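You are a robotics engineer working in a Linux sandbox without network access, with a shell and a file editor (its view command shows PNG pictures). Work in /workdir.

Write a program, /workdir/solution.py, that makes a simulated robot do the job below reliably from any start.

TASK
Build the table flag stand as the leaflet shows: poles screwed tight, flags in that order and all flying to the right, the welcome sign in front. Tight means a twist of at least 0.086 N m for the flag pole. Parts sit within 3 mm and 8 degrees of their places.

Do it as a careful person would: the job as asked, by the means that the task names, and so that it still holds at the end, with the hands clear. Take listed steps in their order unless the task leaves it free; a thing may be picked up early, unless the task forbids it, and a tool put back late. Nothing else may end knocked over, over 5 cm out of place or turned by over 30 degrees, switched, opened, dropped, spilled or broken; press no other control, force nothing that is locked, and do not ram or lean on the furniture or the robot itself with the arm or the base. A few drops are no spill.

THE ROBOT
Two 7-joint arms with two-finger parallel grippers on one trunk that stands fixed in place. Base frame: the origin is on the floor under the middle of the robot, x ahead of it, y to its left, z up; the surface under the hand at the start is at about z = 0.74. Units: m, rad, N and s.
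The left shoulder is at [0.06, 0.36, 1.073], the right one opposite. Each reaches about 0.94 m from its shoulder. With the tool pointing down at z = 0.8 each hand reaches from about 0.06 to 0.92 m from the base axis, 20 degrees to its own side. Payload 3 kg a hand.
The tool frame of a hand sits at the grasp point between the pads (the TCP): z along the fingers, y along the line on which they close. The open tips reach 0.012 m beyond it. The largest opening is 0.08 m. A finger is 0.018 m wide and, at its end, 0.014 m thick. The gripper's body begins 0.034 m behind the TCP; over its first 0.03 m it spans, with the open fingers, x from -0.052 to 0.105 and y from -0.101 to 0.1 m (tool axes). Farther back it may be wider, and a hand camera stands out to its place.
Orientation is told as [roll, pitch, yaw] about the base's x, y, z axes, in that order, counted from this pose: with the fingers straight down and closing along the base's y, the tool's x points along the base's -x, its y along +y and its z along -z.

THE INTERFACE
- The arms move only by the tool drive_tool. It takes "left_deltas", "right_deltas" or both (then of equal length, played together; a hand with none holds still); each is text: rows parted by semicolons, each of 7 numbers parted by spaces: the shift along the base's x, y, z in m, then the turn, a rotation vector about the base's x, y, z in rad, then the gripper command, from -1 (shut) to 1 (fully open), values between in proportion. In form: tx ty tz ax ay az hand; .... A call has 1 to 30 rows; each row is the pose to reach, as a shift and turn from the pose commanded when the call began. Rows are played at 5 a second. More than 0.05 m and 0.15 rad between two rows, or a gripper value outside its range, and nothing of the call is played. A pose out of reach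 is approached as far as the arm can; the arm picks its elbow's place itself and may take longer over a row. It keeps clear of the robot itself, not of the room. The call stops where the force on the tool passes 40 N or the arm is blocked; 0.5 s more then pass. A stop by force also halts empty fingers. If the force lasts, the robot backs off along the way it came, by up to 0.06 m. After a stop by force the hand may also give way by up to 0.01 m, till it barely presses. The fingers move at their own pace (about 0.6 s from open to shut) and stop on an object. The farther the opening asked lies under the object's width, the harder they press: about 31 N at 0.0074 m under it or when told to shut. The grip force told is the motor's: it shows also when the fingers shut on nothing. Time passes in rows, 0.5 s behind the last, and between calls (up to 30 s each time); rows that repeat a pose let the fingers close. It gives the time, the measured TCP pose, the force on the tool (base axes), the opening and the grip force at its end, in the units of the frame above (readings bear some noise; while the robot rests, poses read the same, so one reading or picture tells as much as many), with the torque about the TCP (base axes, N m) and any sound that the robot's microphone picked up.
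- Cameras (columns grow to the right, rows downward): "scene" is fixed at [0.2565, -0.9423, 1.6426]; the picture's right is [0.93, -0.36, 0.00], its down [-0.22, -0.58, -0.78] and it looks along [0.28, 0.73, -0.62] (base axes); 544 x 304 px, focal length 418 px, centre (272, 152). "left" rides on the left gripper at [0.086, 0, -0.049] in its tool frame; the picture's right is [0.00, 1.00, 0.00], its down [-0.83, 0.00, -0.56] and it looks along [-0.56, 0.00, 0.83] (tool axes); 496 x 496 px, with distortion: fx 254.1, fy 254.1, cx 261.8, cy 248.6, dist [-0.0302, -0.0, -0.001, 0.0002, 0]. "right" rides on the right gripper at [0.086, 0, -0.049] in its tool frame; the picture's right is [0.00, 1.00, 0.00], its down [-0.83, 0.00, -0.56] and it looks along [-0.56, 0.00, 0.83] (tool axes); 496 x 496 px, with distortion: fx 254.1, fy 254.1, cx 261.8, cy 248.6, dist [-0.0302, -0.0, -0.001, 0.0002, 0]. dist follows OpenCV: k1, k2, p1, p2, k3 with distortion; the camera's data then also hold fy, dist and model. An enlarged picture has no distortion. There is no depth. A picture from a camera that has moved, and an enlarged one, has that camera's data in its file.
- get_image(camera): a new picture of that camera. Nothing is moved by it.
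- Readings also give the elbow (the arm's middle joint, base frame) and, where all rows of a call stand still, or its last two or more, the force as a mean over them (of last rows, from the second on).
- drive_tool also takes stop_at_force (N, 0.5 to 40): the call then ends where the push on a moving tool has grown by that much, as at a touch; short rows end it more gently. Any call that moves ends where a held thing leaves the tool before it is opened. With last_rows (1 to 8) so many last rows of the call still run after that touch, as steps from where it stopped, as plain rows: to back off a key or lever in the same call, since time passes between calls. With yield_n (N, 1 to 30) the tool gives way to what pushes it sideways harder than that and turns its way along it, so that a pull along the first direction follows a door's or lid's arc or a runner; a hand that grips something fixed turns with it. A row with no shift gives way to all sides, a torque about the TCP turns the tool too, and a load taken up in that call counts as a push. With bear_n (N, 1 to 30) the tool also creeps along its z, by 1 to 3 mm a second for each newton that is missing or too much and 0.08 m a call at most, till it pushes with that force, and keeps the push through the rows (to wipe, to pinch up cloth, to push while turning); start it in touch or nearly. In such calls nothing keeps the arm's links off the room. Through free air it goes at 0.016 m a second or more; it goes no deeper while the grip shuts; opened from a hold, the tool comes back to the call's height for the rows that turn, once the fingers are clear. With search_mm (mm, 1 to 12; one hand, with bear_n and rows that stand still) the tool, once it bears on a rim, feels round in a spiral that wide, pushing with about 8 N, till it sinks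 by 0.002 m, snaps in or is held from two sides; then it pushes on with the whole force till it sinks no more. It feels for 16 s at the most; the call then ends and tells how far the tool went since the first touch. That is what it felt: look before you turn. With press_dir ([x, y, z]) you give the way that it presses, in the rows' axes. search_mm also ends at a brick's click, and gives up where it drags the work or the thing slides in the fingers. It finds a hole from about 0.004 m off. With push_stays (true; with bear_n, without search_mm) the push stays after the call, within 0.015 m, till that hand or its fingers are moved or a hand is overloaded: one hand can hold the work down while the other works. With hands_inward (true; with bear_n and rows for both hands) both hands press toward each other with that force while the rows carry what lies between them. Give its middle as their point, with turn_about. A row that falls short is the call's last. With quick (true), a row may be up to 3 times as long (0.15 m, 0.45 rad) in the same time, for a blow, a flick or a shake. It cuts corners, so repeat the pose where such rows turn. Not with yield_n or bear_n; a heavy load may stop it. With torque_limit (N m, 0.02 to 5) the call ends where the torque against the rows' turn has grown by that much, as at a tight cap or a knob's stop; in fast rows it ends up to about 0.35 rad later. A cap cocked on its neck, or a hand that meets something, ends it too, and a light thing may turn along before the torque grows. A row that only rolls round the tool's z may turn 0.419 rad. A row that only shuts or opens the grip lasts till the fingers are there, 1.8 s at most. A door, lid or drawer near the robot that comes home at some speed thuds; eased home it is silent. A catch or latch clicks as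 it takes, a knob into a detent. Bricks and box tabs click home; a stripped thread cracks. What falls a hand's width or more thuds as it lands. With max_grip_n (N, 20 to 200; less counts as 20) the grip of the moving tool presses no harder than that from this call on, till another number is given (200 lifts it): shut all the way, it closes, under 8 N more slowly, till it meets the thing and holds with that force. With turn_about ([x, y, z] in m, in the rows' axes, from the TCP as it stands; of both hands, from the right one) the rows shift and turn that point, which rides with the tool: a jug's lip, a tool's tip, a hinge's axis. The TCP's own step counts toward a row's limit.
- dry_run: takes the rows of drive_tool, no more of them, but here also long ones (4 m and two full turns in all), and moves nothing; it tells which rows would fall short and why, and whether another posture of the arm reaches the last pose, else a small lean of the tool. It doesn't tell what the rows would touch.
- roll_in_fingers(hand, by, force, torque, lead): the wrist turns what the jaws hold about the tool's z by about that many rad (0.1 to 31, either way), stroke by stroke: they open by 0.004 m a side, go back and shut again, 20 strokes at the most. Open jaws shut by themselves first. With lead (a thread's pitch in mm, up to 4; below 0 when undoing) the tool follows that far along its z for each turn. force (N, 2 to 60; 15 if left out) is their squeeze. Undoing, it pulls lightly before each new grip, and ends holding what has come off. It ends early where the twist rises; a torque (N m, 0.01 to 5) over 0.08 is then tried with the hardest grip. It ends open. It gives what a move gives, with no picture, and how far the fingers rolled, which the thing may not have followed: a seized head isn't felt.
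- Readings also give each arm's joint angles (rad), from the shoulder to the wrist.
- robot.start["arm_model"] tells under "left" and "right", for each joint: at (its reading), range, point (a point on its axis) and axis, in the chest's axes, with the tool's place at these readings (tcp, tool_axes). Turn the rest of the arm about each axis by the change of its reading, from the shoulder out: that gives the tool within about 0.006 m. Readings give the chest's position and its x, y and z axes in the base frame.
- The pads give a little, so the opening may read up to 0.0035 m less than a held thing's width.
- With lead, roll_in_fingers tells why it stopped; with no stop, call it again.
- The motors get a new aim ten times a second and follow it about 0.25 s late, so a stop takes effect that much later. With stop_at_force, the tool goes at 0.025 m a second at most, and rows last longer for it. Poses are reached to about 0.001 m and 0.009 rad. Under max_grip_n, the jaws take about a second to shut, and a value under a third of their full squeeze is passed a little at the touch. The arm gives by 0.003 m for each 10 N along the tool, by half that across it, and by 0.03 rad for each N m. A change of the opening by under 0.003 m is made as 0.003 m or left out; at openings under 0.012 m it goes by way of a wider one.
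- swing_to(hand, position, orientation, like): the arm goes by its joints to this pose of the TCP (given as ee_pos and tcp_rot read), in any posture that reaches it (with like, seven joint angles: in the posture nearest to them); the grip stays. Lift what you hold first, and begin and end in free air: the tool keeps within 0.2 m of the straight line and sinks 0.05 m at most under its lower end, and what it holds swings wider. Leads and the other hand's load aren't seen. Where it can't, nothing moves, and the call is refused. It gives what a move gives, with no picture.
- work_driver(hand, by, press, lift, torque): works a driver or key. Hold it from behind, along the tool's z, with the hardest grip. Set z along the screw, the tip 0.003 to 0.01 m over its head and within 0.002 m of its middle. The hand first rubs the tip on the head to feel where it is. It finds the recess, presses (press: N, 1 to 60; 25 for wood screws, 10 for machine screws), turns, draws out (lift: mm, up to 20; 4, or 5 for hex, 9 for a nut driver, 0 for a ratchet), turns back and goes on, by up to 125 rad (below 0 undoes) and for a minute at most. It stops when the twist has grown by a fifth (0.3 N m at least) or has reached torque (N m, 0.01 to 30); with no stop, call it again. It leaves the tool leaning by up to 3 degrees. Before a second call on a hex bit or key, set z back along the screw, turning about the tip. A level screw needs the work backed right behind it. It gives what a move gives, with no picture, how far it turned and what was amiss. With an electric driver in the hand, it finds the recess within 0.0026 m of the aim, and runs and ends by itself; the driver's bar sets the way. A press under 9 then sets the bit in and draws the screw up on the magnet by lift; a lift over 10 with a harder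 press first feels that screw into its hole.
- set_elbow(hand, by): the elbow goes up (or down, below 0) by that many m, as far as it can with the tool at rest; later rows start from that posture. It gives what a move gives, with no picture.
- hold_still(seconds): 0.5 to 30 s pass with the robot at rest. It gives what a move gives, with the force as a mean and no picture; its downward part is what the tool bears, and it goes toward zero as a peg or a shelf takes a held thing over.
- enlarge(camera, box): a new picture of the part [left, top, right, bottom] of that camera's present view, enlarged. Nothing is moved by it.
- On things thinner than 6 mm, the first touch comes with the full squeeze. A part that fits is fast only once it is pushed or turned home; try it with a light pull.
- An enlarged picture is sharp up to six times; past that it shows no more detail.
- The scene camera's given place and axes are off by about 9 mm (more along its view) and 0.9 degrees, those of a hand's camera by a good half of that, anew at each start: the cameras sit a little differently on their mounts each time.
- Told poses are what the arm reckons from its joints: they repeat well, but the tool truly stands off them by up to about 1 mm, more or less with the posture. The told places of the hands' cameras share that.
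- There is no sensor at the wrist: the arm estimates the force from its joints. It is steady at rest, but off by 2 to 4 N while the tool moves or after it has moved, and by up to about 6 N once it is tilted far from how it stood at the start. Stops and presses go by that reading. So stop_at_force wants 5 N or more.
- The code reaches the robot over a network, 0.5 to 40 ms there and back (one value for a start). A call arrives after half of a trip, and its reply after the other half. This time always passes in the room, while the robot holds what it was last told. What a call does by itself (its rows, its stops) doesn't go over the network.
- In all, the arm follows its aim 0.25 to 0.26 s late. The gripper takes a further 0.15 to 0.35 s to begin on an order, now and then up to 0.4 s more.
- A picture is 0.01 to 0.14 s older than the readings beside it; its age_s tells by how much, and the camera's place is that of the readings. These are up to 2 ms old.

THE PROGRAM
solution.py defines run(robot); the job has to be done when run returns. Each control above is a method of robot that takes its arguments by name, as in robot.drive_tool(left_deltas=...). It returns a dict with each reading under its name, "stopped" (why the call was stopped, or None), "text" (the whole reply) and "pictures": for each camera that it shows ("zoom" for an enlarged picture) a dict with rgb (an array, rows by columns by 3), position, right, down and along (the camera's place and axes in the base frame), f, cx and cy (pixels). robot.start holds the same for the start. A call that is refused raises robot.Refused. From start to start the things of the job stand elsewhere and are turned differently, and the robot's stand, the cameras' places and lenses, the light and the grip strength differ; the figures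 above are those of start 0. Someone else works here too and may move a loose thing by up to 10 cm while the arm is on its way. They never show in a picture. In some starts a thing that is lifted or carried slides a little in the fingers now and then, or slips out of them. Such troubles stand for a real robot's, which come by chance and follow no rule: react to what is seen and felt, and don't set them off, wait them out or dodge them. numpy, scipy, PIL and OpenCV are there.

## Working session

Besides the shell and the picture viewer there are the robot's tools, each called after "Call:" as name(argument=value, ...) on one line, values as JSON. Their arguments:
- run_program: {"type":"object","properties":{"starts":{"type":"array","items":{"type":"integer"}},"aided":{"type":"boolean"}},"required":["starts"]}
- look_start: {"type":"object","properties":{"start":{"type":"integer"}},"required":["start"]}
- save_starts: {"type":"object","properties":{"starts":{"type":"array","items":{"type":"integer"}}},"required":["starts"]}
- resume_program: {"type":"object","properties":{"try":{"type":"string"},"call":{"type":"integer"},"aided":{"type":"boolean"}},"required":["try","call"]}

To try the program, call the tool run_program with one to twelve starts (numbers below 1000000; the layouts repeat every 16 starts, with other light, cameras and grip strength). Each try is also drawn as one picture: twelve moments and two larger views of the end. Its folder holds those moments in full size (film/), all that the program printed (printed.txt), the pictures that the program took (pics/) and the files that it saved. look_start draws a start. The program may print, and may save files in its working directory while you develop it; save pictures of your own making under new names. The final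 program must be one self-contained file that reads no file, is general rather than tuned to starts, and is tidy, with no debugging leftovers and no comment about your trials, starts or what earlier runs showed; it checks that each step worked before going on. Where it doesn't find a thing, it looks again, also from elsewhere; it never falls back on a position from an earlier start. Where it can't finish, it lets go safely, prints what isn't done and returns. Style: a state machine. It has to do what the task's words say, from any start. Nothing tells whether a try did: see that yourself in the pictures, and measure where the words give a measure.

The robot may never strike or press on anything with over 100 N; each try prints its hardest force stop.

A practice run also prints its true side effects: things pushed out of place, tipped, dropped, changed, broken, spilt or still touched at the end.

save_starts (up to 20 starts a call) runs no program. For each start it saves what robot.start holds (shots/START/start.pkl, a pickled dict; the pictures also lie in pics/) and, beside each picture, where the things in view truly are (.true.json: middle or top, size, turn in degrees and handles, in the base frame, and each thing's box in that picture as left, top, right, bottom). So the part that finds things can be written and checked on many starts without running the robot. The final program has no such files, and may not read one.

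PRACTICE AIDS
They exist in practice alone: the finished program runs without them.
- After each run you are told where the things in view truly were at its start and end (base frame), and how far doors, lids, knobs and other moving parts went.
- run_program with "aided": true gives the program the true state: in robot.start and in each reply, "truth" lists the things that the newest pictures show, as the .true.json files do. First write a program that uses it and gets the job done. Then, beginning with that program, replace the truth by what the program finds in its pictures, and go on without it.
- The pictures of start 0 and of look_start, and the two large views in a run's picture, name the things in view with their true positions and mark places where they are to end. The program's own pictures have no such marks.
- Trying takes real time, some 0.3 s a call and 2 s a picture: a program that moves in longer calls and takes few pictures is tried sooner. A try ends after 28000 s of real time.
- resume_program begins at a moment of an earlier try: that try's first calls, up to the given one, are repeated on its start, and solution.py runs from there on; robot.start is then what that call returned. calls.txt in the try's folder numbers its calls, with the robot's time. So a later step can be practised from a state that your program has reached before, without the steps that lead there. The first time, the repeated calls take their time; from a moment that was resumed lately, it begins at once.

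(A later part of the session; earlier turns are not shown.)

```bash
cd /workdir; cat src/h_plan.py
```

```text
# ------------------------------------------------------------------ planning
# A grip is the pose of the tool in the frame of the part that it holds.

YAWS = np.radians(np.arange(0, 360, 15))
WIDE = {"rosette": 50 * MM, "pole": 26 * MM, "flag": 24 * MM, "finial": 32 * MM, "sign": 14 * MM}
CRUISE = TABLE + 0.26       # whatever is above this height passes over everything
SHUT_TIPS = skin([brick((-9, 9), (-14, 14), (-12, 12))], 2 * MM)
EASY = 2.0                  # an effort below this leaves room to spare


def grip_for(kind, yaw=0.0, pitch=0.0, along=0.0):
    tips = 12 * MM * math.cos(pitch) + 9 * MM * abs(math.sin(pitch))
    height = {"rosette": tips + 2 * MM, "pole": POLE_LENGTH - 16 * MM, "flag": FLAG_HEIGHT - 9 * MM,
              "finial": BALL_HEIGHT, "sign": SIGN_HEIGHT - 1 * MM}[kind]
    return Pose([along, 0, height], tool_frame(yaw, pitch))


def fitting_grips(kind):
    """The upright grips in which a part can be fitted."""
    return [grip_for(kind, yaw) for yaw in ((0,) if kind in ROUND else (0, math.pi))]


def fetching_grips(kind):
    """Grips that only serve to bring a part nearer: leaning ones, and those off the middle of a flat part."""
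    pitches = np.radians([0, 15, 25, 35, 45, -15, -25])
    if kind in ROUND:
        return [grip_for(kind, 0, pitch) for pitch in pitches]
    offsets = (0, 0.03, 0.05, 0.07) if kind == "flag" else (0, 0.02, 0.04, -0.02, -0.04)
    return [grip_for(kind, *way).raised(4 * MM) for way in itertools.product((0, math.pi), pitches, offsets)]


def holds(kind, pose, grip):
    """The poses in which the tool can hold a part that has this pose; a round part may be turned."""
    return [spun(pose, yaw) @ grip for yaw in (YAWS if kind in ROUND else (0,))]


def overhead(arm, pose, hang):
    """Where the tool cruises above a pose, with something that hangs this far below it."""
    return arm.pulled_in(Pose(at_height(pose.p, max(pose.p[2], CRUISE + hang)), pose.R))


def column(arm, pose, rise=0.05, hang=0.06):
    """Some of the poses on the way down to a pose, whose last part is plumb."""
    low = pose.raised(rise)
    way = overhead(arm, low, hang).p - low.p
    return [pose, pose.raised(rise / 2), low] + [low.shifted(share * way) for share in (0.2, 0.45, 0.7)]


def cheapest(rated, nothing=(math.inf, None)):
    return min(rated, key=lambda item: item[0], default=nothing)


def easiest(arm, poses, opening, points, rise=0.05):
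    """Of some poses of the tool, the one that is easiest to come down to, after its effort."""
    return cheapest((effort(arm, column(arm, pose, rise), opening, points), pose) for pose in poses if arm.slack(pose) > 0)


def withdrawn(pose, distance):
    """A leaning tool's pose, drawn back on the level."""
    return pose.shifted(-distance * unit(at_height(pose.R[:, 2], 0)))


def pushing(flag_pose, axes, gap):
    """The pose in which the tips of shut fingers stand this far behind the top of a flag's panel."""
    tips = SHUT_TIPS @ axes.T @ flag_pose.R
    height = -9 * MM - tips[:, 2].min()
    return Pose(flag_pose([0.06, gap - tips[tips[:, 2] + height < 2 * MM, 1].min(), FLAG_HEIGHT + height]), axes)


def backed(pose, distance):
    """A tool's pose, drawn back along its fingers."""
    return pose @ Pose([0, 0, -distance])


# The flags leave no room for an upright hand over the slot.  So the sign goes into the slot's mouth
# leaning to the front, and the finger that it then rests on raises it until it drops in.
SIGN_LEAN = math.radians(44)
LEANING_SIGN = Pose([0, 1.6 * MM, -1.5 * MM], turn([SIGN_LEAN, 0, 0]))


def righting(slot, grip):
    """The poses in which the front one of the open fingers raises the leaning sign."""
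    tip = np.array([0, -math.copysign(WIDE["sign"] / 2, grip.R[1, 1]), 12 * MM])
    poses = []
    for share in np.linspace(0, 1, 19):
        sign = slot @ Pose(LEANING_SIGN.p * (1, 1 - share, 1), turn([(1 - share) * SIGN_LEAN, 0, 0]))
        axes = slot.R @ turn([SIGN_LEAN + share * math.radians(9), 0, 0]) @ grip.R
        poses.append(Pose(sign([grip.p[0], -1.5 * MM, (23 + 5 * math.sqrt(share)) * MM]) - axes @ tip, axes))
    return poses


# A part that has fallen over is pinched wherever there is room.  Mostly the other hand then has to take it over.
PINCH_ROOM = 10 * MM        # by how much the fingers open wider than the part
HEAVINESS = {"pole": 25.0, "sign": 10.0}    # the effort for each metre that a part's middle lies beside its grip
SHUT_FINGERS = skin(box_pieces(finger_boxes(0.0)), 3 * MM)
FINE_SKINS = {kind: skin(SHAPES[kind], 2.5 * MM) for kind in STEPS}


def pinches(thing):
    """Where a part can be pinched: a point, the line on which the fingers close, and its width there (mm)."""
    _, through, along = np.eye(3)
    if thing.kind == "flag":
        return ([((0, 0, z), through, 11.3) for z in (9, 28, 47)] + [((x, 0, 28), along, 56) for x in (0, 5)]
                + [((x, 0, z), through, 1.4) for x, z in ((30, 8), (55, 8), (30, 48), (55, 48), *itertools.product((77, 86), (8, 28, 48)))])
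    if thing.kind == "sign":
        return [((x, 0, z), line, width) for x in (-48, -25, 0, 25, 48)
                for z, line, width in ((7, through, 3), (18, along, 36), (29, through, 3))]
    rings = {"rosette": [(5, 34)], "finial": [(1.5, 13.2), (22.8, 16)],
             "pole": [(15, 16), (45, 11.8), (60, 11.8), (75, 11.8), (90, 11.8), (105, 11.8), (169, 5.6)]}
    level = math.atan2(thing.pose.R[2, 1], thing.pose.R[2, 0])
    return [((0, 0, z), yawed(level + angle) @ through, width)
            for z, width in rings[thing.kind] for angle in (0, 0.3, -0.3, 0.8, -0.8, 1.57)]


def pinching_grips(thing, points):
    """Grips on a part as it lies, as deep as the points round it allow, each with the part's width and the depth it lacks."""
    down, points = -thing.pose.R[2], points[np.linalg.norm(points - thing.points.mean(0), axis=1) < 0.17]
    for (point, line, width), angle in itertools.product(pinches(thing), np.radians([0, 12, -12, 25, -25, 38, -38, 50, -50])):
        along = turn(angle * line) @ unit(down - (down @ line) * line + 1e-9)
        if along @ down < 0.55:
            continue
        for lack in MM * np.array([0, 3, 6, 8] + [10.5] * (thing.kind == "sign")):
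            grip = backed(Pose(MM * np.array(point), np.c_[np.cross(line, along), line, along]), lack)
            if box_gap(thing.pose @ backed(grip, 1.5 * MM), finger_boxes(width * MM + PINCH_ROOM), points) > 0.5 * MM:
                if box_gap(grip, finger_boxes((width + 1.6) * MM), FINE_SKINS[thing.kind], -1) > 0:
                    yield from ((spun(grip, yaw), width * MM, lack) for yaw in (0, math.pi))
                break


def lever(kind, pose, grip):
    """The effort of holding a part in a pose against its weight."""
    return HEAVINESS.get(kind, 3.0) * flat_distance(pose(probes(kind)[0]), pose(grip.p))


def stands(grip):
    """Whether a part can be stood on the table in this grip."""
    return grip.R[2, 2] < -0.67 and box_gap(grip, hand_boxes(0.03), floor=0.0) > 0.8 * MM


def plumb(grip):
    """Whether a part can be fitted in this grip."""
    return grip.R[2, 2] < -0.99 and np.linalg.norm(grip.p[:2]) < 5 * MM


def taking_grips(kind, grip, width, room):
    """The grips in which a second hand can take over a part with so much room to spare, after their effort."""
    hand, rated = grip(skin(box_pieces(hand_boxes(width + PINCH_ROOM)) + box_pieces(finger_boxes(width)))), []
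    for take, rise in itertools.product(fitting_grips(kind) + fetching_grips(kind), (0, 6 * MM * (kind == "finial"))):
        for pose in holds(kind, ORIGIN, backed(take, rise)):
            if -0.87 < pose.R[:, 2] @ grip.R[:, 2] < 0.65:
                gap = min(box_gap(backed(pose, back), hand_boxes(WIDE[kind]), hand, -1) for back in (0, 0.02, 0.05))
                if gap > room:
                    rated.append((2 * math.exp(-gap / 0.008) + 0.7 * (not plumb(take)) + pose.lean / 2 + 10 * abs(take.p[0]), pose))
    return sorted(rated, key=lambda item: item[0])


def flattened(thing):
    """A fallen part's pose, turned about its middle until it lies flat."""
    up, middle = thing.pose.R[2], probes(thing.kind)[0]
    flat = unit(up * ((1, 1, 0) if thing.kind in ROUND else (0, 1, 0)) + 1e-9)
    axis = np.cross(flat, up)
    return thing.pose @ Pose(middle, turn(axis * math.atan2(np.linalg.norm(axis), flat @ up) / (np.linalg.norm(axis) + 1e-9))) @ Pose(-middle)


def footprint_depth(corners, points):
    """How far points lie inside the outline that some corners have, seen from above."""
    return -(np.c_[points[:, :2], np.ones(len(points))] @ ConvexHull(corners[:, :2]).equations.T).max(1)


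def approach(arm, pose):
    """Some of the poses on the way to a pose, whose last part is along the fingers."""
    return [backed(pose, back) for back in (1.5 * MM, 0.015, 0.035)] + column(arm, backed(pose, 0.06), 0.0)[2:]


def push_starts(thing, ahead):
    """Poses in which shut fingers stand just behind a fallen part that they are to push, the plainest first."""
    middle, aside = thing.points.mean(0), np.cross(UP, ahead)
    leans = [np.zeros(3)] + [lean * yawed(heading) @ ahead for lean in (0.4, 0.75) for heading in YAWS[::3]]
    for lean, offset, height in itertools.product(leans, MM * np.array([0, 8, -8]), TABLE + MM * np.array([1, 17.5, 31.5, 45])):
        lane = thing.points[(np.abs((thing.points - middle) @ aside - offset) < 8 * MM) & (thing.points[:, 2] > height + MM)]
        for yaw in YAWS[::6] if len(lane) else ():
            axes = turn(lean) @ tool_frame(math.atan2(ahead[1], ahead[0]) + yaw)
            fingers = SHUT_FINGERS @ axes.T
            level = height - fingers[:, 2].min()
            reach = (fingers[fingers[:, 2] + level < lane[:, 2].max() + 3 * MM] @ ahead).max()
            back = ((lane - middle) @ ahead).min() - reach - 5 * MM
            yield Pose(at_height(middle + offset * aside + back * ahead, level), axes)


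def meetings(giver, grip, take):
    """Poses of a part between the arms in which the two hands that hold it lean toward each other."""
    axis = np.cross(grip.R[:, 2], take.R[:, 2])
    axis, angle = unit(axis), math.acos(grip.R[:, 2] @ take.R[:, 2])
    for z, x, y, share, heading in itertools.product((0.89, 0.98), (0.45, 0.52, 0.4, 0.6), (0, 0.12, -0.12),
                                                     (0.5, 0.75), (1.57, 1.1, 2.0)):
        down, ahead = turn(share * angle * axis) @ grip.R[:, 2], yawed(-giver.side * heading)[:, 0]
        axes = np.c_[np.cross(ahead, -UP), ahead, -UP] @ np.array([axis, np.cross(down, axis), down])
        yield Pose([x, y, z], axes) @ Pose(-(grip.p + take.p) / 2)


# How a part is to be taken.  It goes to its post, or only nearer if that is None;
# swing tells how far a flag has to be pushed round on its peg first.  For a fallen part,
# width tells how wide it is at the grasp, or end where the tool is to push it to.
Plan = collections.namedtuple("Plan", "cost arm thing grasp post swing width end", defaults=[None] * 7)
NO_PLAN = Plan(math.inf)


class Planner:
    def __init__(self, scene, arms):
        self.scene, self.arms = scene, arms

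    def grasp(self, arm, thing, grip, points):
        """The easiest pose of the tool for taking a part, after its effort."""
        poses = holds(thing.kind, thing.pose, grip)
        for other in self.scene.fallen():       # it must not get between the fingers
            poses = [pose for pose in poses if box_gap(pose, finger_boxes(0.0), other.points) > MM]
        return easiest(arm, poses, WIDE[thing.kind], points if thing.kind in ROUND else np.r_[points, thing.points])

    def delivery(self, arm, kind, grip, post, part=None):
        """The easiest pose of the tool with a part just over its seat, after its effort."""
        if kind == "sign":
            points = self.scene.points_later(part)
            leaning, poses = self.scene.slot @ LEANING_SIGN @ grip, righting(self.scene.slot, grip)
            cost = max(effort(arm, [leaning] + column(arm, backed(leaning, 0.06)), 3 * MM, points),
                       effort(arm, poses[::6] + column(arm, backed(poses[-1], 0.06)), WIDE[kind], points))
            return cost / 3, leaning
        points = self.scene.points(part, *self.scene.on_post(post))
        poses = holds(kind, self.scene.seat(kind, post).raised(3 * MM), grip)
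        return easiest(arm, poses, WIDE[kind], points, ENTRIES[kind] - SEATS[kind] + 20 * MM)

    def direct(self, things, post):
        """The best plan to take one of some like parts straight to a post."""
        plans, kind = [], things[0].kind
        for arm, grip in itertools.product(self.arms, fitting_grips(kind)):
            delivery = self.delivery(arm, kind, grip, post, things[0] if len(things) == 1 else None)[0]
            for thing in things if delivery < math.inf else ():
                cost, grasp = self.grasp(arm, thing, grip, self.scene.points(thing))
                # Parts far to the right go first, while there are posts that the right arm reaches.
                first = 4 * (thing.pose.p[1] - min(other.pose.p[1] for other in things)) if kind != "pole" else 0.0
                plans.append(Plan(cost + delivery + min(first, 1.5), arm, thing, grasp, post))
        return cheapest(plans, NO_PLAN)

    def swings(self, thing):
        """The angles by which a flag in the rack can be swung toward the robot without striking anything."""
        rack, peg = self.scene.find("rack"), self.scene.peg_under(thing)
        if thing.kind != "flag" or peg is None:
            return []
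        points = self.scene.points(thing, rack, peg)
        points = points[np.linalg.norm(points - thing.pose.p, axis=1) < 0.13]
        free = []
        for swing in wrap(rack.pose.yaw - thing.pose.yaw - np.radians([20, 35, 50, 62, 74])):
            own = spun(thing.pose, swing).inverse()(points)
            if np.linalg.norm(own - np.clip(own, (0, 0, 0), (0.085, 0, FLAG_HEIGHT)), axis=1).min(initial=1) < 7 * MM:
                break
            free += [swing] if swing < -0.2 else []
        return free

    def fetch(self, things):
        """The best plan to bring one of some parts nearer."""
        plans = []
        for thing in things:
            points = self.scene.points(thing)
            for swing in [0.0] + self.swings(thing):
                swung = Thing(thing.kind, spun(thing.pose, swing))
                for arm, grip in itertools.product(self.arms, fetching_grips(thing.kind)):
                    cost, grasp = self.grasp(arm, swung, grip, points)
                    plans.append(Plan(cost + 15 * abs(grip.p[0]) + 0.7 * bool(swing), arm, thing, grasp, None, swing))
        return cheapest(plans, NO_PLAN)

    def next_move(self, things, post):
        """A plan that brings one of some standing parts to a post, or else nearer to it."""
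        plan = self.direct(things, post) if things else NO_PLAN
        if plan.cost > 2 * EASY:
            fetch = self.fetch([thing for thing in things if not thing.fetched])
            if fetch.cost + 1.0 < plan.cost:
                return fetch
        return plan

    def post_for(self, arm, thing, grip):
        """A post that a held part can go to now, or None."""
        posts = self.scene.posts_for(thing) if thing.kind == self.scene.step and plumb(grip) else []
        return next((post for post in posts if self.delivery(arm, thing.kind, grip, post, thing)[0] < 2 * EASY), None)

    def rescue(self, thing, others=None):
        """The best plan to pick up a part that has fallen over."""
        others, plans = self.scene.points(thing) if others is None else others, []
        points = np.r_[others, thing.points]
        for (grip, width, lack), arm in itertools.product(pinching_grips(thing, others), self.arms):
            grasp, weight = thing.pose @ grip, lever(thing.kind, thing.pose, grip)
            poses = approach(arm, grasp)
            cost = effort(arm, poses, width + PINCH_ROOM, points) if weight < 1.5 else math.inf
            if cost < math.inf:
                cost = max(cost, effort(arm, column(arm, poses[0])[1:], width, others))
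                plans.append(Plan(cost + weight + 40 * lack + (not stands(grip)), arm, thing, grasp, width=width))
        for plan in sorted((plan for plan in plans if plan.cost < math.inf), key=lambda it: it.cost)[:40]:
            grip = thing.pose.inverse() @ plan.grasp
            if stands(grip) or taking_grips(thing.kind, grip, plan.width, 4 * MM):
                return plan
        return NO_PLAN

    def push_goals(self, thing, flat):
        """Where a fallen part can be pushed to on a straight way, the roomiest and nearest places first."""
        scene, corners, rated = self.scene, flat.corners, []
        props = [other for other in scene.things if footprint_depth(np.r_[corners, thing.corners], other.points).max() > -2 * MM]
        others, walls, level = scene.points(thing), scene.points(*props), corners[:, 2].min()
        walls = walls[(walls[:, 2] > level + 4 * MM) & (walls[:, 2] < level + 0.05)]
        length_axis = flat.pose.R[:, 2 if thing.kind in ROUND else 0]
        for heading, length in itertools.product(YAWS, (0.03, 0.06, 0.09, 0.12, 0.15)):
            shift = length * yawed(heading) @ unit(at_height(length_axis, 0))
            midway, there = (scene.laid(thing.kind, flat.pose.shifted(share * shift)) for share in (0.5, 1))
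            middle, above = there.points.mean(0), others[others[:, 2] > there.corners[:, 2].min() + 4 * MM]
            if (middle[0] > 0.37 and abs(middle[1]) < 0.5 and max(midway.top, there.top) < flat.top + MM
                    and footprint_depth(np.r_[corners, corners + shift], walls).max() < MM
                    and footprint_depth(there.corners, above).max() < 0):
                room = np.linalg.norm(above[:, :2] - middle[:2], axis=1) + ramp(above[:, 2] - middle[2], 0.04, 0.0) * 0.04
                rated.append((8 * length + 15 * max(middle[0] - 0.68, 0) - 40 * min(room.min(), 0.11), there))
        return sorted(rated, key=lambda item: item[0])

    def push(self, thing):
        """The best plan to push a fallen part to where it can be picked up."""
        others, flat = self.scene.points(thing), self.scene.laid(thing.kind, flattened(thing))
        points, plans = np.r_[others, thing.points], []
        for rating, there in self.push_goals(thing, flat)[:24]:
            way, ways = at_height(there.pose.p - flat.pose.p, 0), []
            for start in push_starts(thing, unit(way)):
                if box_gap(backed(start, 1.5 * MM), hand_boxes(0.0), points[np.linalg.norm(points - start.p, axis=1) < 0.17]) > MM:
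                    end = start.shifted(way + 5 * MM * unit(way))
                    course = [start.shifted(share * way) for share in np.linspace(0.15, 0.85, 6)]
                    ways += [(cost + effort(arm, approach(arm, start), 0.0, points), arm, thing, start, end) for arm in self.arms
                             if (cost := effort(arm, course + approach(arm, end), 0.0, others)) < math.inf]
                if sum(it[0] < math.inf for it in ways) > 8:
                    break
            if (best := cheapest(ways))[0] < math.inf:
                cost = best[0] / 2 + rating / 2 + min(self.rescue(there, others).cost, 10.0)
                plans.append(Plan(cost, *best[1:4], end=best[4]))
            if len(plans) > 3:
                break
        return cheapest(plans, NO_PLAN)

    def hand_over(self, giver, taker, thing, grip):
        """The pose in which a held part is offered to the other hand, and that hand's grip."""
        points, width, kind = self.scene.points(thing), giver.opening, thing.kind
        hand, room = skin(box_pieces(hand_boxes(width)), 10 * MM), KDTree(points)
        best = math.inf, None, None
        for rating, take in taking_grips(kind, grip, width, MM)[:6]:
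            for rank, pose in enumerate(meetings(giver, grip, take)):
                offer, grasp, own = pose @ grip, pose @ take, pose(SKINS[kind])
                cost = rating + 0.01 * rank + lever(kind, pose, take) / 2
                if cost + 1.2 > best[0] or own[:, 2].min() < TABLE + 0.03 or room.query(own)[0].min() < 0.03:
                    continue
                cost += effort(giver, column(giver, offer) + [backed(offer, 0.08), backed(offer, 0.15)], width, points)
                if cost < best[0]:
                    cost += effort(taker, [grasp @ Pose([0, y, -0.06]) for y in (-0.025, 0.025)]
                                   + column(taker, backed(grasp, 0.15)), WIDE[kind], np.r_[points, offer(hand)])
                    best = cheapest([best, (cost + effort(taker, [grasp], WIDE[kind], points) / 4, pose, take)])
        if best[0] == math.inf:
            raise Trouble(f"the {kind} can't be handed over")
        return best[1:]

    def hemmed_in(self):
        """The parts that the erected poles and their flags would keep the arms from."""
        def blocked(thing):
            grips = fitting_grips("finial") if thing.kind == "finial" else fetching_grips("sign")
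            points = self.scene.points_later(thing)
            return all(self.grasp(arm, thing, grip, points)[0] > EASY for arm in self.arms for grip in grips)

        return [thing for thing in self.scene.at_hand("finial", "sign") if not thing.fetched and blocked(thing)]

    def free_spots(self, thing):
        """Places on the bare table between the arms, the best first."""
        points = np.concatenate([self.scene.points(thing), self.scene.points_later(thing)])[:, :2]
        spots = [np.array([x, y, TABLE]) for x in np.arange(0.35, 0.72, 0.03) for y in np.arange(-0.3, 0.40, 0.03)]
        rooms = [np.linalg.norm(points - spot[:2], axis=1).min() for spot in spots]
        order = np.argsort([abs(spot[1]) + max(0.5 * (spot[0] - 0.42), 2.5 * (0.42 - spot[0])) - 3 * min(room, 0.08)
                            for spot, room in zip(spots, rooms)])
        return [spots[k] for k in order if rooms[k] > 0.04]

    def put_down(self, arm, thing, grip):
        """The pose in which a held part is best left on the table, to go on from there with ease."""
        kind, now = thing.kind, self.scene.points(thing)
        then = self.scene.points_later(thing) if kind in ("finial", "sign") else now
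        takers = [(taker, taking) for taker in self.arms for taking in fitting_grips(kind)]
        if kind not in ROUND:
            post = self.scene.posts_for(thing)[0]
            takers = [way for way in takers if self.delivery(way[0], kind, way[1], post, thing)[0] < 1.5 * EASY]
        best = math.inf, None
        for spot in self.free_spots(thing)[:60]:
            poses = [spun(Pose(spot), yaw) for yaw in YAWS]
            rated = [(easiest(arm, [pose @ grip], WIDE[kind], now)[0], pose) for pose in poses]
            for cost, pose in sorted(rated, key=lambda item: item[0])[:1 if kind in ROUND else 8]:
                there = Thing(kind, pose)
                if cost < best[0] and KDTree(now).query(there.points)[0].min() > 0.02 and there.points[:, 0].min() > 0.325:
                    onward = [self.grasp(taker, there, taking, then)[0] for taker, taking in takers]
                    best = cheapest([best, (max(cost - 0.5, (max if kind in ROUND else min)(onward, default=9)), pose)])
            if best[0] < EASY:
                break
        if best[1] is None:
            raise Trouble(f"there is no room to put a {kind} down")
        return best[1]

    def lay_down(self, arm, thing, grip):
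        """A pose of the upright tool just over the table, where there is room for the held part to fall over."""
        points = self.scene.points(thing)
        for spot in self.free_spots(thing):
            poses = [Pose(spot + 0.02 * UP, tool_frame(yaw)) for yaw in YAWS]
            poses = [pose for pose in poses if (own := (pose @ grip.inverse())(SKINS[thing.kind]))[:, 0].min() > 0.34
                     and KDTree(points[:, :2]).query(own[:, :2])[0].min() > 0.025]
            cost, pose = easiest(arm, poses, arm.opening + 2 * PINCH_ROOM, points)
            if cost < 1.5 * EASY:
                return pose
        raise Trouble(f"there is no room to lay a {thing.kind} down")

    def swing_stroke(self, flag, swing):
        """The arm that pushes a flag round on its peg, and its poses; the tool may straighten as it comes nearer."""
        points, rated = self.scene.points(flag), []
        for arm, yaw, pitch in itertools.product(self.arms, YAWS, np.radians([0, 15, 25, 35, -15, -22, -28, -35])):
            start = pushing(flag.pose, tool_frame(yaw, pitch), 5 * MM)
            cost = easiest(arm, [start], 0.0, np.r_[points, flag.points])[0]
            for straightening in (0.0, 0.5) if cost < math.inf else ():
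                poses = [pushing(spun(flag.pose, share * swing), tool_frame(yaw, pitch * (1 - share * straightening)), 0.0)
                         for share in np.linspace(0, 1, 13)]
                rated.append((cost + effort(arm, poses[4:12:4] + column(arm, poses[-1]), 0.0, points), arm, [start] + poses))
        cost, arm, poses = cheapest(rated, (math.inf, None, None))
        if cost == math.inf:
            raise Trouble("no arm can swing a flag round")
        return arm, poses

    def viewpoint(self, part):
        """An arm, and a pose from which it can look at a mounted part."""
        points, rated = self.scene.points(), []
        for arm, grip in itertools.product(self.arms, fitting_grips(part.kind)):
            if part.kind == "sign":
                poses = [backed(self.scene.slot @ LEANING_SIGN @ grip, 0.06)]
            else:
                poses = holds(part.kind, self.scene.seat(part.kind, part.post).raised(0.065), grip)
            rated.append((*easiest(arm, poses, WIDE[part.kind], points, 0.0), arm))
        cost, pose, arm = cheapest(rated)
        if cost == math.inf:
            raise Trouble(f"no arm can look at the {part.kind}")
        return arm, pose

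    def regrasp(self, part):
        """An arm, and the pose in which it can take hold of a mounted part; a flag is taken by its panel."""
        points, seat, rated = self.scene.points(*self.scene.on_post(part.post)), self.scene.seat(part.kind, part.post), []
        for arm, grip in itertools.product(self.arms, fitting_grips(part.kind)):
            if part.kind == "flag":
                grip = grip.shifted([0.05, 0, 11 * MM])
                cost = effort(arm, column(arm, part.pose @ grip) + [seat @ grip], WIDE["flag"], self.scene.points(part))
                rated.append((cost, part.pose @ grip, arm))
            else:
                rated.append((*self.grasp(arm, part, grip, points), arm))
        cost, pose, arm = cheapest(rated)
        if cost == math.inf:
            raise Trouble(f"no arm can take hold of the {part.kind}")
        return arm, pose

    def wrench_strokes(self, pole):
        """Arms and their tightening strokes, the easiest first; the tool leans far enough for its body to pass the pole's tip."""
        point, points = pole.pose.p + (SHOULDER_HEIGHT - 12 * MM) * UP, self.scene.points(pole)
        rated = []
        for arm, side in itertools.product(self.arms, np.radians(np.arange(-90, 121, 15))):
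            stroke = [Pose(point, tool_frame(arm.azimuth(point) + side - angle, -1.1)) for angle in np.arange(0, 0.41, 0.05)]
            cost = effort(arm, stroke[::4] + column(arm, withdrawn(stroke[0], 0.06)), 30 * MM, points)
            rated.append((cost + 0.3 * abs(side - 0.2) + 0.5 * min(flat_distance(arm.pose.p, point), 0.3), arm, stroke))
        return [(arm, stroke) for cost, arm, stroke in sorted(rated, key=lambda item: item[0]) if cost < math.inf]
```

```bash
cd /workdir; cat src/e_arm.py src/f_room.py src/g_scene.py
```

```text
# ------------------------------------------------------------------ the arms

UPPER_ARM, FOREARM, HAND_LENGTH = 0.327, 0.393, 0.207


class Trouble(Exception):
    """A step did not go as it should; the job looks again and has another try."""


class Arm:
    """One arm with its gripper and its camera.  Its poses are told in the frame that the camera sees."""

    TRAVEL, NEAR, GENTLE, CREEP = 40 * MM, 15 * MM, 4 * MM, 1 * MM      # lengths of a row
    OPEN = 0.08

    def __init__(self, robot, name):
        self.robot, self.name = robot, name
        self.side = 1 if name == "left" else -1
        self.shoulder = np.array([0.06, 0.36 * self.side, 1.073])
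        self.camera = Camera()
        self.skew = np.zeros(6)     # from the told pose of the tool to the one that its camera is told at
        self.asked = self.OPEN      # the opening last asked for
        self.loaded = False         # whether a part should be in the fingers
        self.shunned = []           # poses at which something has gone wrong
        self.reply = robot.start

    def reading(self, key):
        return np.array(self.reply[f"{self.name}_{key}"], float)

    @property
    def told(self):
        roll, pitch, yaw = self.reading("tcp_rot")
        return Pose(self.reading("ee_pos"), tool_frame(yaw, pitch, roll))

    @property
    def pose(self):
        told = self.told
        return Pose(told.p + self.skew[:3], turn(self.skew[3:]) @ told.R).raised(self.camera.lift)

    @property
    def opening(self):
        return float(self.reading("opening"))

    def holds(self):
        return self.asked == 0 and self.opening > 0.45 * MM

    # -------- reach

    def azimuth(self, point):
        return math.atan2(point[1] - self.shoulder[1], point[0] - self.shoulder[0])

    def twist(self, pose):
        """A pose's tilt (a rotation vector) and how far its last joint is from the middle of its range."""
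        axis = np.cross(-UP, pose.R[:, 2])
        tilt = axis / (np.linalg.norm(axis) + 1e-12) * math.acos(np.clip(-pose.R[2, 2], -1, 1))
        yaw = Pose(pose.p, turn(-tilt) @ pose.R).yaw
        return tilt, wrap(yaw - self.azimuth(pose.p) + self.side * math.pi / 4)

    def twisted(self, point, tilt, twist):
        return Pose(point, turn(tilt) @ tool_frame(twist + self.azimuth(point) - self.side * math.pi / 4))

    def wrist(self, pose, forearm=None):
        """The wrist's centre; it lies beside the tool's axis, on the side that the forearm comes from."""
        along = pose.R[:, 2]
        flange = pose.p - HAND_LENGTH * along
        back = self.shoulder - flange if forearm is None else forearm
        return flange + 0.088 * unit(back - (back @ along) * along)

    def posture(self, pose):
        """The wrist, the forearm's axis from there, and the elbow, when the elbow is as high as it can be."""
        wrist = self.wrist(pose)
        for _ in range(2):
            way, length = unit(self.shoulder - wrist), np.linalg.norm(self.shoulder - wrist)
            out = unit(UP - way[2] * way)
            angle = math.acos(min(1.0, (FOREARM ** 2 + length ** 2 - UPPER_ARM ** 2) / (2 * FOREARM * length)))
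            forearm = math.cos(angle + 0.212) * way + math.sin(angle + 0.212) * out
            wrist = self.wrist(pose, forearm)
        return wrist, forearm, wrist + FOREARM * (math.cos(angle) * way + math.sin(angle) * out)

    def wrung(self, pose):
        """How far the last joint is from the middle of its range; a lean to the side adds to the twist."""
        twist, forearm = self.twist(pose)[1], self.posture(pose)[1] @ pose.R
        return twist + np.clip(wrap(math.atan2(forearm[1], forearm[0]) + self.side * math.pi / 4 - twist), -1.5, 1.5)

    def joints(self, pose):
        """The joint angles that give an upright pose, with the elbow as high as it can be."""
        wrist, forearm, elbow = self.posture(pose)
        heading = self.azimuth(wrist)
        ahead = yawed(heading)[:, 0]
        lean = math.atan2((elbow - self.shoulder) @ ahead, elbow[2] - self.shoulder[2]) - 0.255
        slope = math.atan2(forearm[2], -forearm @ ahead)
        return [-self.side * heading, lean, 0.0, math.pi / 2 + slope - lean, 0.0, math.pi / 2 - slope,
                self.side * self.twist(pose)[1] - math.pi / 4]

    def slack(self, pose):
        """How much farther the arm could stretch at this pose."""
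        return 0.712 - np.linalg.norm(self.wrist(pose) - self.shoulder)

    def pulled_in(self, pose):
        """The pose, moved level toward the shoulder as far as it takes to reach it with ease."""
        inward = unit(at_height(self.shoulder - pose.p, 0))
        for _ in range(60):
            if self.slack(pose) > 4 * MM:
                break
            pose = pose.shifted(5 * MM * inward)
        return pose

    def upright(self, pose):
        return self.pulled_in(self.twisted(pose.p, np.zeros(3), self.twist(pose)[1]))

    # -------- moving

    def call(self, control, **arguments):
        """Uses one of the robot's controls; returns why it was stopped, or None."""
        self.reply = control(**arguments)
        signs = {"leant on": "it touched something", "out of reach": "it fell short"}
        stop = self.reply["stopped"] or next((why for sign, why in signs.items() if sign in self.reply["text"]), None)
        if self.loaded and (not self.holds() or "left the tool" in (stop or "")):
            raise Trouble(f"the part has slipped out of the {self.name} hand")
        return stop

    def line(self, start, goal, step):
        """The poses of the rows along a straight line, turning the way that the last joint can."""
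        (tilt, twist), (last_tilt, last_twist) = self.twist(start), self.twist(goal)
        first_yaw, last_yaw = twist + self.azimuth(start.p), last_twist + self.azimuth(goal.p)
        angle = abs(last_yaw - first_yaw) + np.linalg.norm(last_tilt - tilt)
        count = max(1, math.ceil(np.linalg.norm(goal.p - start.p) / step - 1e-6), math.ceil(angle / 0.13))
        poses = []
        for share in np.arange(1, count + 1) / count:
            point = start.p + share * (goal.p - start.p)
            poses.append(self.twisted(point, tilt + share * (last_tilt - tilt),
                                      first_yaw + share * (last_yaw - first_yaw) - self.azimuth(point)))
        return poses

    def rows(self, start, poses):
        grip = 2 * self.asked / self.OPEN - 1
        return "; ".join(" ".join(f"{value:.6f}" for value in (*(pose.p - start.p), *turn_of(pose.R @ start.R.T), grip))
                         for pose in poses)

    def play(self, poses, **options):
        """Drives through the poses; returns why it was stopped, or None."""
        start = self.pose
        for first in range(0, len(poses), 22):
            batch = poses[first:first + 22]
            stop = self.call(self.robot.drive_tool, **{f"{self.name}_deltas": self.rows(start, batch)}, **options)
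            if stop:
                return stop
            start = batch[-1]
        return None

    def follow(self, poses, **options):
        """Drives through poses that should be free."""
        goal = poses[-1]
        stop = self.play(poses + [goal], **options)
        if not stop and 2.5 * MM < np.linalg.norm(self.pose.p - goal.p) < 25 * MM:
            stop = self.play(self.line(self.pose, goal, self.NEAR) + [goal], **options)
        if stop or np.linalg.norm(self.pose.p - goal.p) > 5 * MM:
            raise Trouble(f"the {self.name} arm did not arrive ({stop or 'it fell short'})")

    def move(self, goal, step=NEAR, **options):
        self.follow(self.line(self.pose, goal, step), **options)

    def settle(self, goal, within=0.4 * MM, point=(0, 0, 0)):
        """Corrects what the last move has left at a point of the tool; by halves, since small moves overshoot."""
        for _ in range(4):
            pose = self.pose
            angle = turn_of(goal.R @ pose.R.T)
            if np.linalg.norm((goal(point) - pose(point)) * (1, 1, 0.5)) < within and np.linalg.norm(angle) < 0.008:
                return
            self.move(Pose(pose.p + 0.6 * (goal.p - pose.p), turn(0.6 * angle) @ pose.R))

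    def feel(self, shift, step=CREEP, force=7):
        """Goes straight on until it touches something; returns whether it did."""
        start = self.pose
        return self.play(self.line(start, start.shifted(shift), step), stop_at_force=force) is not None

    def jaws(self, opening):
        self.asked = opening
        return self.play([self.pose] * 5)

    def swing_to(self, goal):
        """Goes by the joints to an upright pose in free air.  This also undoes the drift of the elbow."""
        stop = self.call(self.robot.swing_to, hand=self.name, position=goal.p.tolist(),
                         orientation=[0.0, 0.0, goal.yaw], like=self.joints(goal))
        if stop:
            raise Trouble(f"the {self.name} arm did not arrive ({stop})")

    def can_follow(self, poses):
        """Asks the robot whether it could drive along these poses."""
        spots = poses[::-math.ceil(len(poses) / 30)][::-1]
        answer = self.robot.dry_run(**{f"{self.name}_deltas": self.rows(self.pose, spots)})
        return not answer.get(f"{self.name} hand would fall short")

    # -------- looking

    def picture(self, box):
        picture = self.robot.enlarge(camera=self.name, box=[round(edge) for edge in box])["pictures"]["zoom"]
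        view = View(picture, self.camera, self.opening)
        tool, told = view.told @ MOUNT.inverse(), self.told
        self.skew = np.r_[tool.p - told.p, turn_of(tool.R @ told.R.T)]
        return view

    def look(self, points, margin):
        """A picture of some points and what lies within the margin round them."""
        seen = (self.pose @ MOUNT).nudged(self.camera.mend).inverse()(np.atleast_2d(points))
        depth = np.maximum(seen[:, 2:], 0.02)
        pixels, rim = 254 * seen[:, :2] / depth + (262, 249), 254 * margin / depth
        low, high = (pixels - rim).min(0), (pixels + rim).max(0)
        half = np.clip((high - low).max() / 2, 42, 247)
        middle = np.clip((low + high) / 2, half, 495 - half)
        return self.picture([*(middle - half), *(middle + half)])


# ------------------------------------------------------------------ keeping clear

def skin(shape, spacing=6 * MM):
    """Points all over a shape's surface."""
    points = []
    for piece in shape:
        for corners in piece[ConvexHull(piece, qhull_options="QJ").simplices]:
            count = math.ceil(np.linalg.norm(corners - np.roll(corners, 1, 0), axis=1).max() / spacing * 1.5)
            shares = np.array([(i, j, count - i - j) for i in range(count + 1) for j in range(count + 1 - i)]) / count
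            points.append(shares @ corners)
    points = np.concatenate(points)
    points = points[np.argsort(-points[:, 2])]
    return points[np.unique(np.floor(points / spacing), axis=0, return_index=True)[1]]


BODY_BOXES = MM * np.array([[(-24, -101, -70), (24, 101, -34)], [(-31, -102, -135), (31, 102, -70)],
                            [(-52, -18, -90), (-20, 18, -41)], [(24, -9, -100), (75, 9, -55)],
                            [(70, -17, -88), (108, 17, -40)]])


def finger_boxes(opening):
    inner = opening / 2 / MM
    boxes = np.array([[(-9, inner, -12), (9, inner + 14, 12)], [(-11, inner, -34), (11, inner + 26, -12)]])
    return MM * np.concatenate([boxes, np.sort(boxes * (1, -1, 1), axis=1)])


def hand_boxes(opening):
    return np.concatenate([finger_boxes(opening), BODY_BOXES])


def box_pieces(boxes):
    return [brick(*box.T / MM) for box in boxes]


def box_gap(pose, boxes, points=np.zeros((0, 3)), floor=TABLE):
    """The least distance from boxes in the tool's frame to the points and to the floor."""
    own = pose.inverse()(points)
    gap = min(np.linalg.norm(own - np.clip(own, low, high), axis=1).min(initial=1.0) for low, high in boxes)
    return min(gap, pose.p[2] + (boxes * pose.R[2]).min(1).sum(1).min() - floor)


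def link_gap(arm, pose, points):
    """The least distance from the wrist and the forearm to the points."""
    wrist, forearm, elbow = arm.posture(pose)
    along = pose.R[:, 2]
    flange, fork = pose.p - HAND_LENGTH * along, wrist + 0.19 * forearm
    inward = arm.side * np.cross(unit(wrist - flange), along)
    rods = [(flange + 0.07 * along, flange - 0.04 * along, 0.048), (flange, wrist, 0.052), (fork, elbow, 0.062),
            (wrist + 0.082 * inward, fork + 0.035 * inward, 0.05), (wrist + 0.03 * inward, fork, 0.04)]
    gaps = []
    for a, b, radius in rods:
        share = np.clip((points - a) @ (b - a) / ((b - a) @ (b - a)), 0, 1)
        gaps.append(np.linalg.norm(points - a - share[:, None] * (b - a), axis=1).min(initial=1.0) - radius)
    return min(gaps)


def effort(arm, poses, opening, points):
    """How awkward it is for an arm to take these poses among the points: the worst one counts, inf if it can't."""
    worst = 0.0
    twists = [arm.twist(pose) for pose in poses]
    slacks = [arm.slack(pose) for pose in poses]
    if min(slacks) < 0 or max(slacks) > 0.45 or max(abs(twist) for _, twist in twists) > 2.5:
        return math.inf
    for pose, (tilt, twist), slack in zip(poses, twists, slacks):
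        near = points[np.linalg.norm(points - pose.p, axis=1) < 0.2]
        fingers = box_gap(pose, finger_boxes(opening), near)
        if fingers < 0.5 * MM:
            return math.inf
        links = link_gap(arm, pose, points[points[:, 2] > TABLE + 0.05])
        body = min(box_gap(pose, BODY_BOXES, near), links / 2 - 4 * MM)     # the arm picks its posture itself
        twist = max(abs(twist), abs(arm.wrung(pose)))
        if body < 3 * MM or twist > 2.6:
            return math.inf
        worst = max(worst, 3 * math.exp(-body / 0.012) + math.exp(-fingers / 0.005) + math.exp(-slack / 0.012)
                    + 0.04 * twist ** 2 + np.linalg.norm(tilt))
    return worst + sum(1.5 for pose in arm.shunned if flat_distance(pose.p, poses[0].p) < 0.07
                       and np.linalg.norm(turn_of(pose.R.T @ poses[0].R)) < 0.45)


# ------------------------------------------------------------------ what stands where

SHAPES = {"base": BASE, "block": BLOCK, "rack": RACK, "stud": STUD, "peg": PEG,
          "rosette": ROSETTE, "pole": POLE, "flag": FLAG, "finial": FINIAL, "sign": SIGN}
FIXTURES = ("base", "block", "rack")
STEPS = ("rosette", "pole", "flag", "finial", "sign")      # in the leaflet's order
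ROUND = ("rosette", "pole", "finial")
SKINS = {kind: skin(shape, (10 if kind in FIXTURES else 6) * MM) for kind, shape in SHAPES.items()}

# Heights over the base's top: where a part's foot ends up, and the top of what it goes onto.
FINIAL_DEPTH = 12 * MM
SEATS = {"stud": 0.0, "rosette": 0.0, "pole": ROSETTE_HEIGHT, "flag": ROSETTE_HEIGHT + SHOULDER_HEIGHT,
         "finial": ROSETTE_HEIGHT + POLE_LENGTH - FINIAL_DEPTH}
ENTRIES = {"rosette": STUD_HEIGHT, "pole": STUD_HEIGHT, "flag": ROSETTE_HEIGHT + POLE_LENGTH,
           "finial": ROSETTE_HEIGHT + POLE_LENGTH}
POSTS = range(len(STUD_PLACES))
SLOT_POST = len(STUD_PLACES)


class Thing:
    """Something on the table, with the pose that it was last seen in."""

    def __init__(self, kind, pose, colour=None, post=None):
        self.kind, self.pose, self.colour = kind, pose, colour
        self.post = post        # once it is mounted: the number of its stud from the left, or SLOT_POST
        self.fetched = False    # whether it has been brought nearer
        self.done = False       # whether it has been found to sit as it should
        self.spun = 0.0         # how far a pole has been spun on its thread
        self.pushes = 0         # how often it has been pushed since it fell
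        self.doubts = 0         # how often in a row it has been missed at its pose

    @property
    def shape(self):
        return SHAPES[self.kind]

    @property
    def pieces(self):
        return [self.pose(piece) for piece in self.shape]

    @property
    def points(self):
        return self.pose(SKINS[self.kind])

    @property
    def corners(self):
        return np.concatenate(self.pieces)

    @property
    def top(self):
        return self.corners[:, 2].max()

    @property
    def standing(self):
        return self.pose.R[2, 2] > 0.99

    def covers(self, points):
        """Whether points lie over a fixture."""
        own = self.pose.inverse()(points)[..., :2]
        return np.all((own > self.shape[0].min(0)[:2]) & (own < self.shape[0].max(0)[:2]), axis=-1)

    @property
    def feature(self):
        """What sets it off from its background."""
        return likeness(FLAG_TINTS[self.colour]) if self.colour else steel if self.kind == "sign" else brass

    @property
    def golden(self):
        return self.kind in ("stud", "rosette", "pole", "finial") or self.colour == "yellow"


class Scene:
    def __init__(self):
        self.things = []
        self.clutter = np.zeros((0, 3))
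        self.wall = np.zeros((0, 3))

    def find(self, kind, post=None):
        return next((thing for thing in self.things if (thing.kind, thing.post) == (kind, post)), None)

    def loose(self, *kinds):
        return [thing for thing in self.things if thing.kind in kinds and thing.post is None]

    def at_hand(self, *kinds):
        """The loose parts that are known to stand upright."""
        return [part for part in self.loose(*kinds) if part.standing and not part.doubts]

    def fallen(self):
        return [part for part in self.loose(*STEPS) if not part.standing and not part.doubts]

    def mounted(self, kind):
        return [thing for thing in self.things if thing.kind == kind and thing.post is not None]

    def on_post(self, post):
        return [thing for thing in self.things if thing.post == post]

    def shift_post(self, post, shift):
        """Moves a post with all that is on it, and lays the base under the posts anew."""
        for thing in self.on_post(post):
            thing.pose = thing.pose.shifted(at_height(shift, 0))
        studs = np.array([self.find("stud", post).pose.p for post in POSTS])
        along = STUD_PLACES[:, 0] @ studs
        axes = yawed(math.atan2(along[1], along[0]))
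        self.find("base").pose = Pose(studs.mean(0) - axes @ STUD_PLACES.mean(0), axes)

    def move_fixture(self, fixture, pose):
        """Moves a base, block or rack with all that stands on it."""
        shift = pose @ fixture.pose.inverse()
        for thing in [thing for thing in self.things if thing.kind not in FIXTURES and fixture.covers(thing.pose.p)] + [fixture]:
            thing.pose, thing.doubts = shift @ thing.pose, 0

    def empty_posts(self, kind):
        return [post for post in ([SLOT_POST] if kind == "sign" else POSTS) if not self.find(kind, post)]

    def posts_for(self, part):
        """The empty posts that a part may go to, from the right."""
        return [post for post in self.empty_posts(part.kind)[::-1] if part.kind != "flag" or FLAG_ORDER[post] == part.colour]

    def post_under(self, part):
        """The empty post that a part stands on or over, if any."""
        return next((post for post in self.posts_for(part) if part.kind == self.step and part.pose.R[2, 2] > 0.9
                     and flat_distance(part.pose.p, self.seat(part.kind, post).p) < 4 * MM), None)

    def peg_under(self, part):
        return next((peg for peg in self.loose("peg") if part.standing and flat_distance(part.pose.p, peg.pose.p) < 6 * MM), None)

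    @property
    def step(self):
        """The kind of part whose turn it is; None when all are done."""
        return next((kind for kind in STEPS if self.empty_posts(kind) or not all(part.done for part in self.mounted(kind))), None)

    def seat(self, kind, post):
        """The pose that a part is to end in."""
        if kind == "sign":
            return self.slot.raised(-SLOT_DEPTH)
        return Pose(at_height(self.find("stud", post).pose.p, BASE_TOP + SEATS[kind]), self.find("base").pose.R)

    def floor(self, point):
        """The height of the table or the fixture that is under a point."""
        return max([TABLE] + [fixture.top for fixture in self.loose(*FIXTURES) if fixture.covers(point)])

    def laid(self, kind, pose):
        """A part as it would rest on what is under its middle."""
        part = Thing(kind, pose)
        return Thing(kind, pose.raised(self.floor(part.points.mean(0)) - part.corners[:, 2].min()))

    @property
    def slot(self):
        return self.find("base").pose @ Pose(SLOT_PLACE)

    def points(self, *left_out):
        return np.concatenate([self.clutter, self.wall] + [thing.points for thing in self.things if thing not in left_out])

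    def points_later(self, thing):
        """The points that will be there once the poles stand on the base and it is this thing's turn."""
        stand = [self.seat(kind, post)(SKINS[kind]) for kind in ("pole", "flag", "finial") for post in POSTS]
        return np.concatenate([self.points(thing, *self.loose(*STEPS[:STEPS.index(thing.kind)]))] + stand)
```

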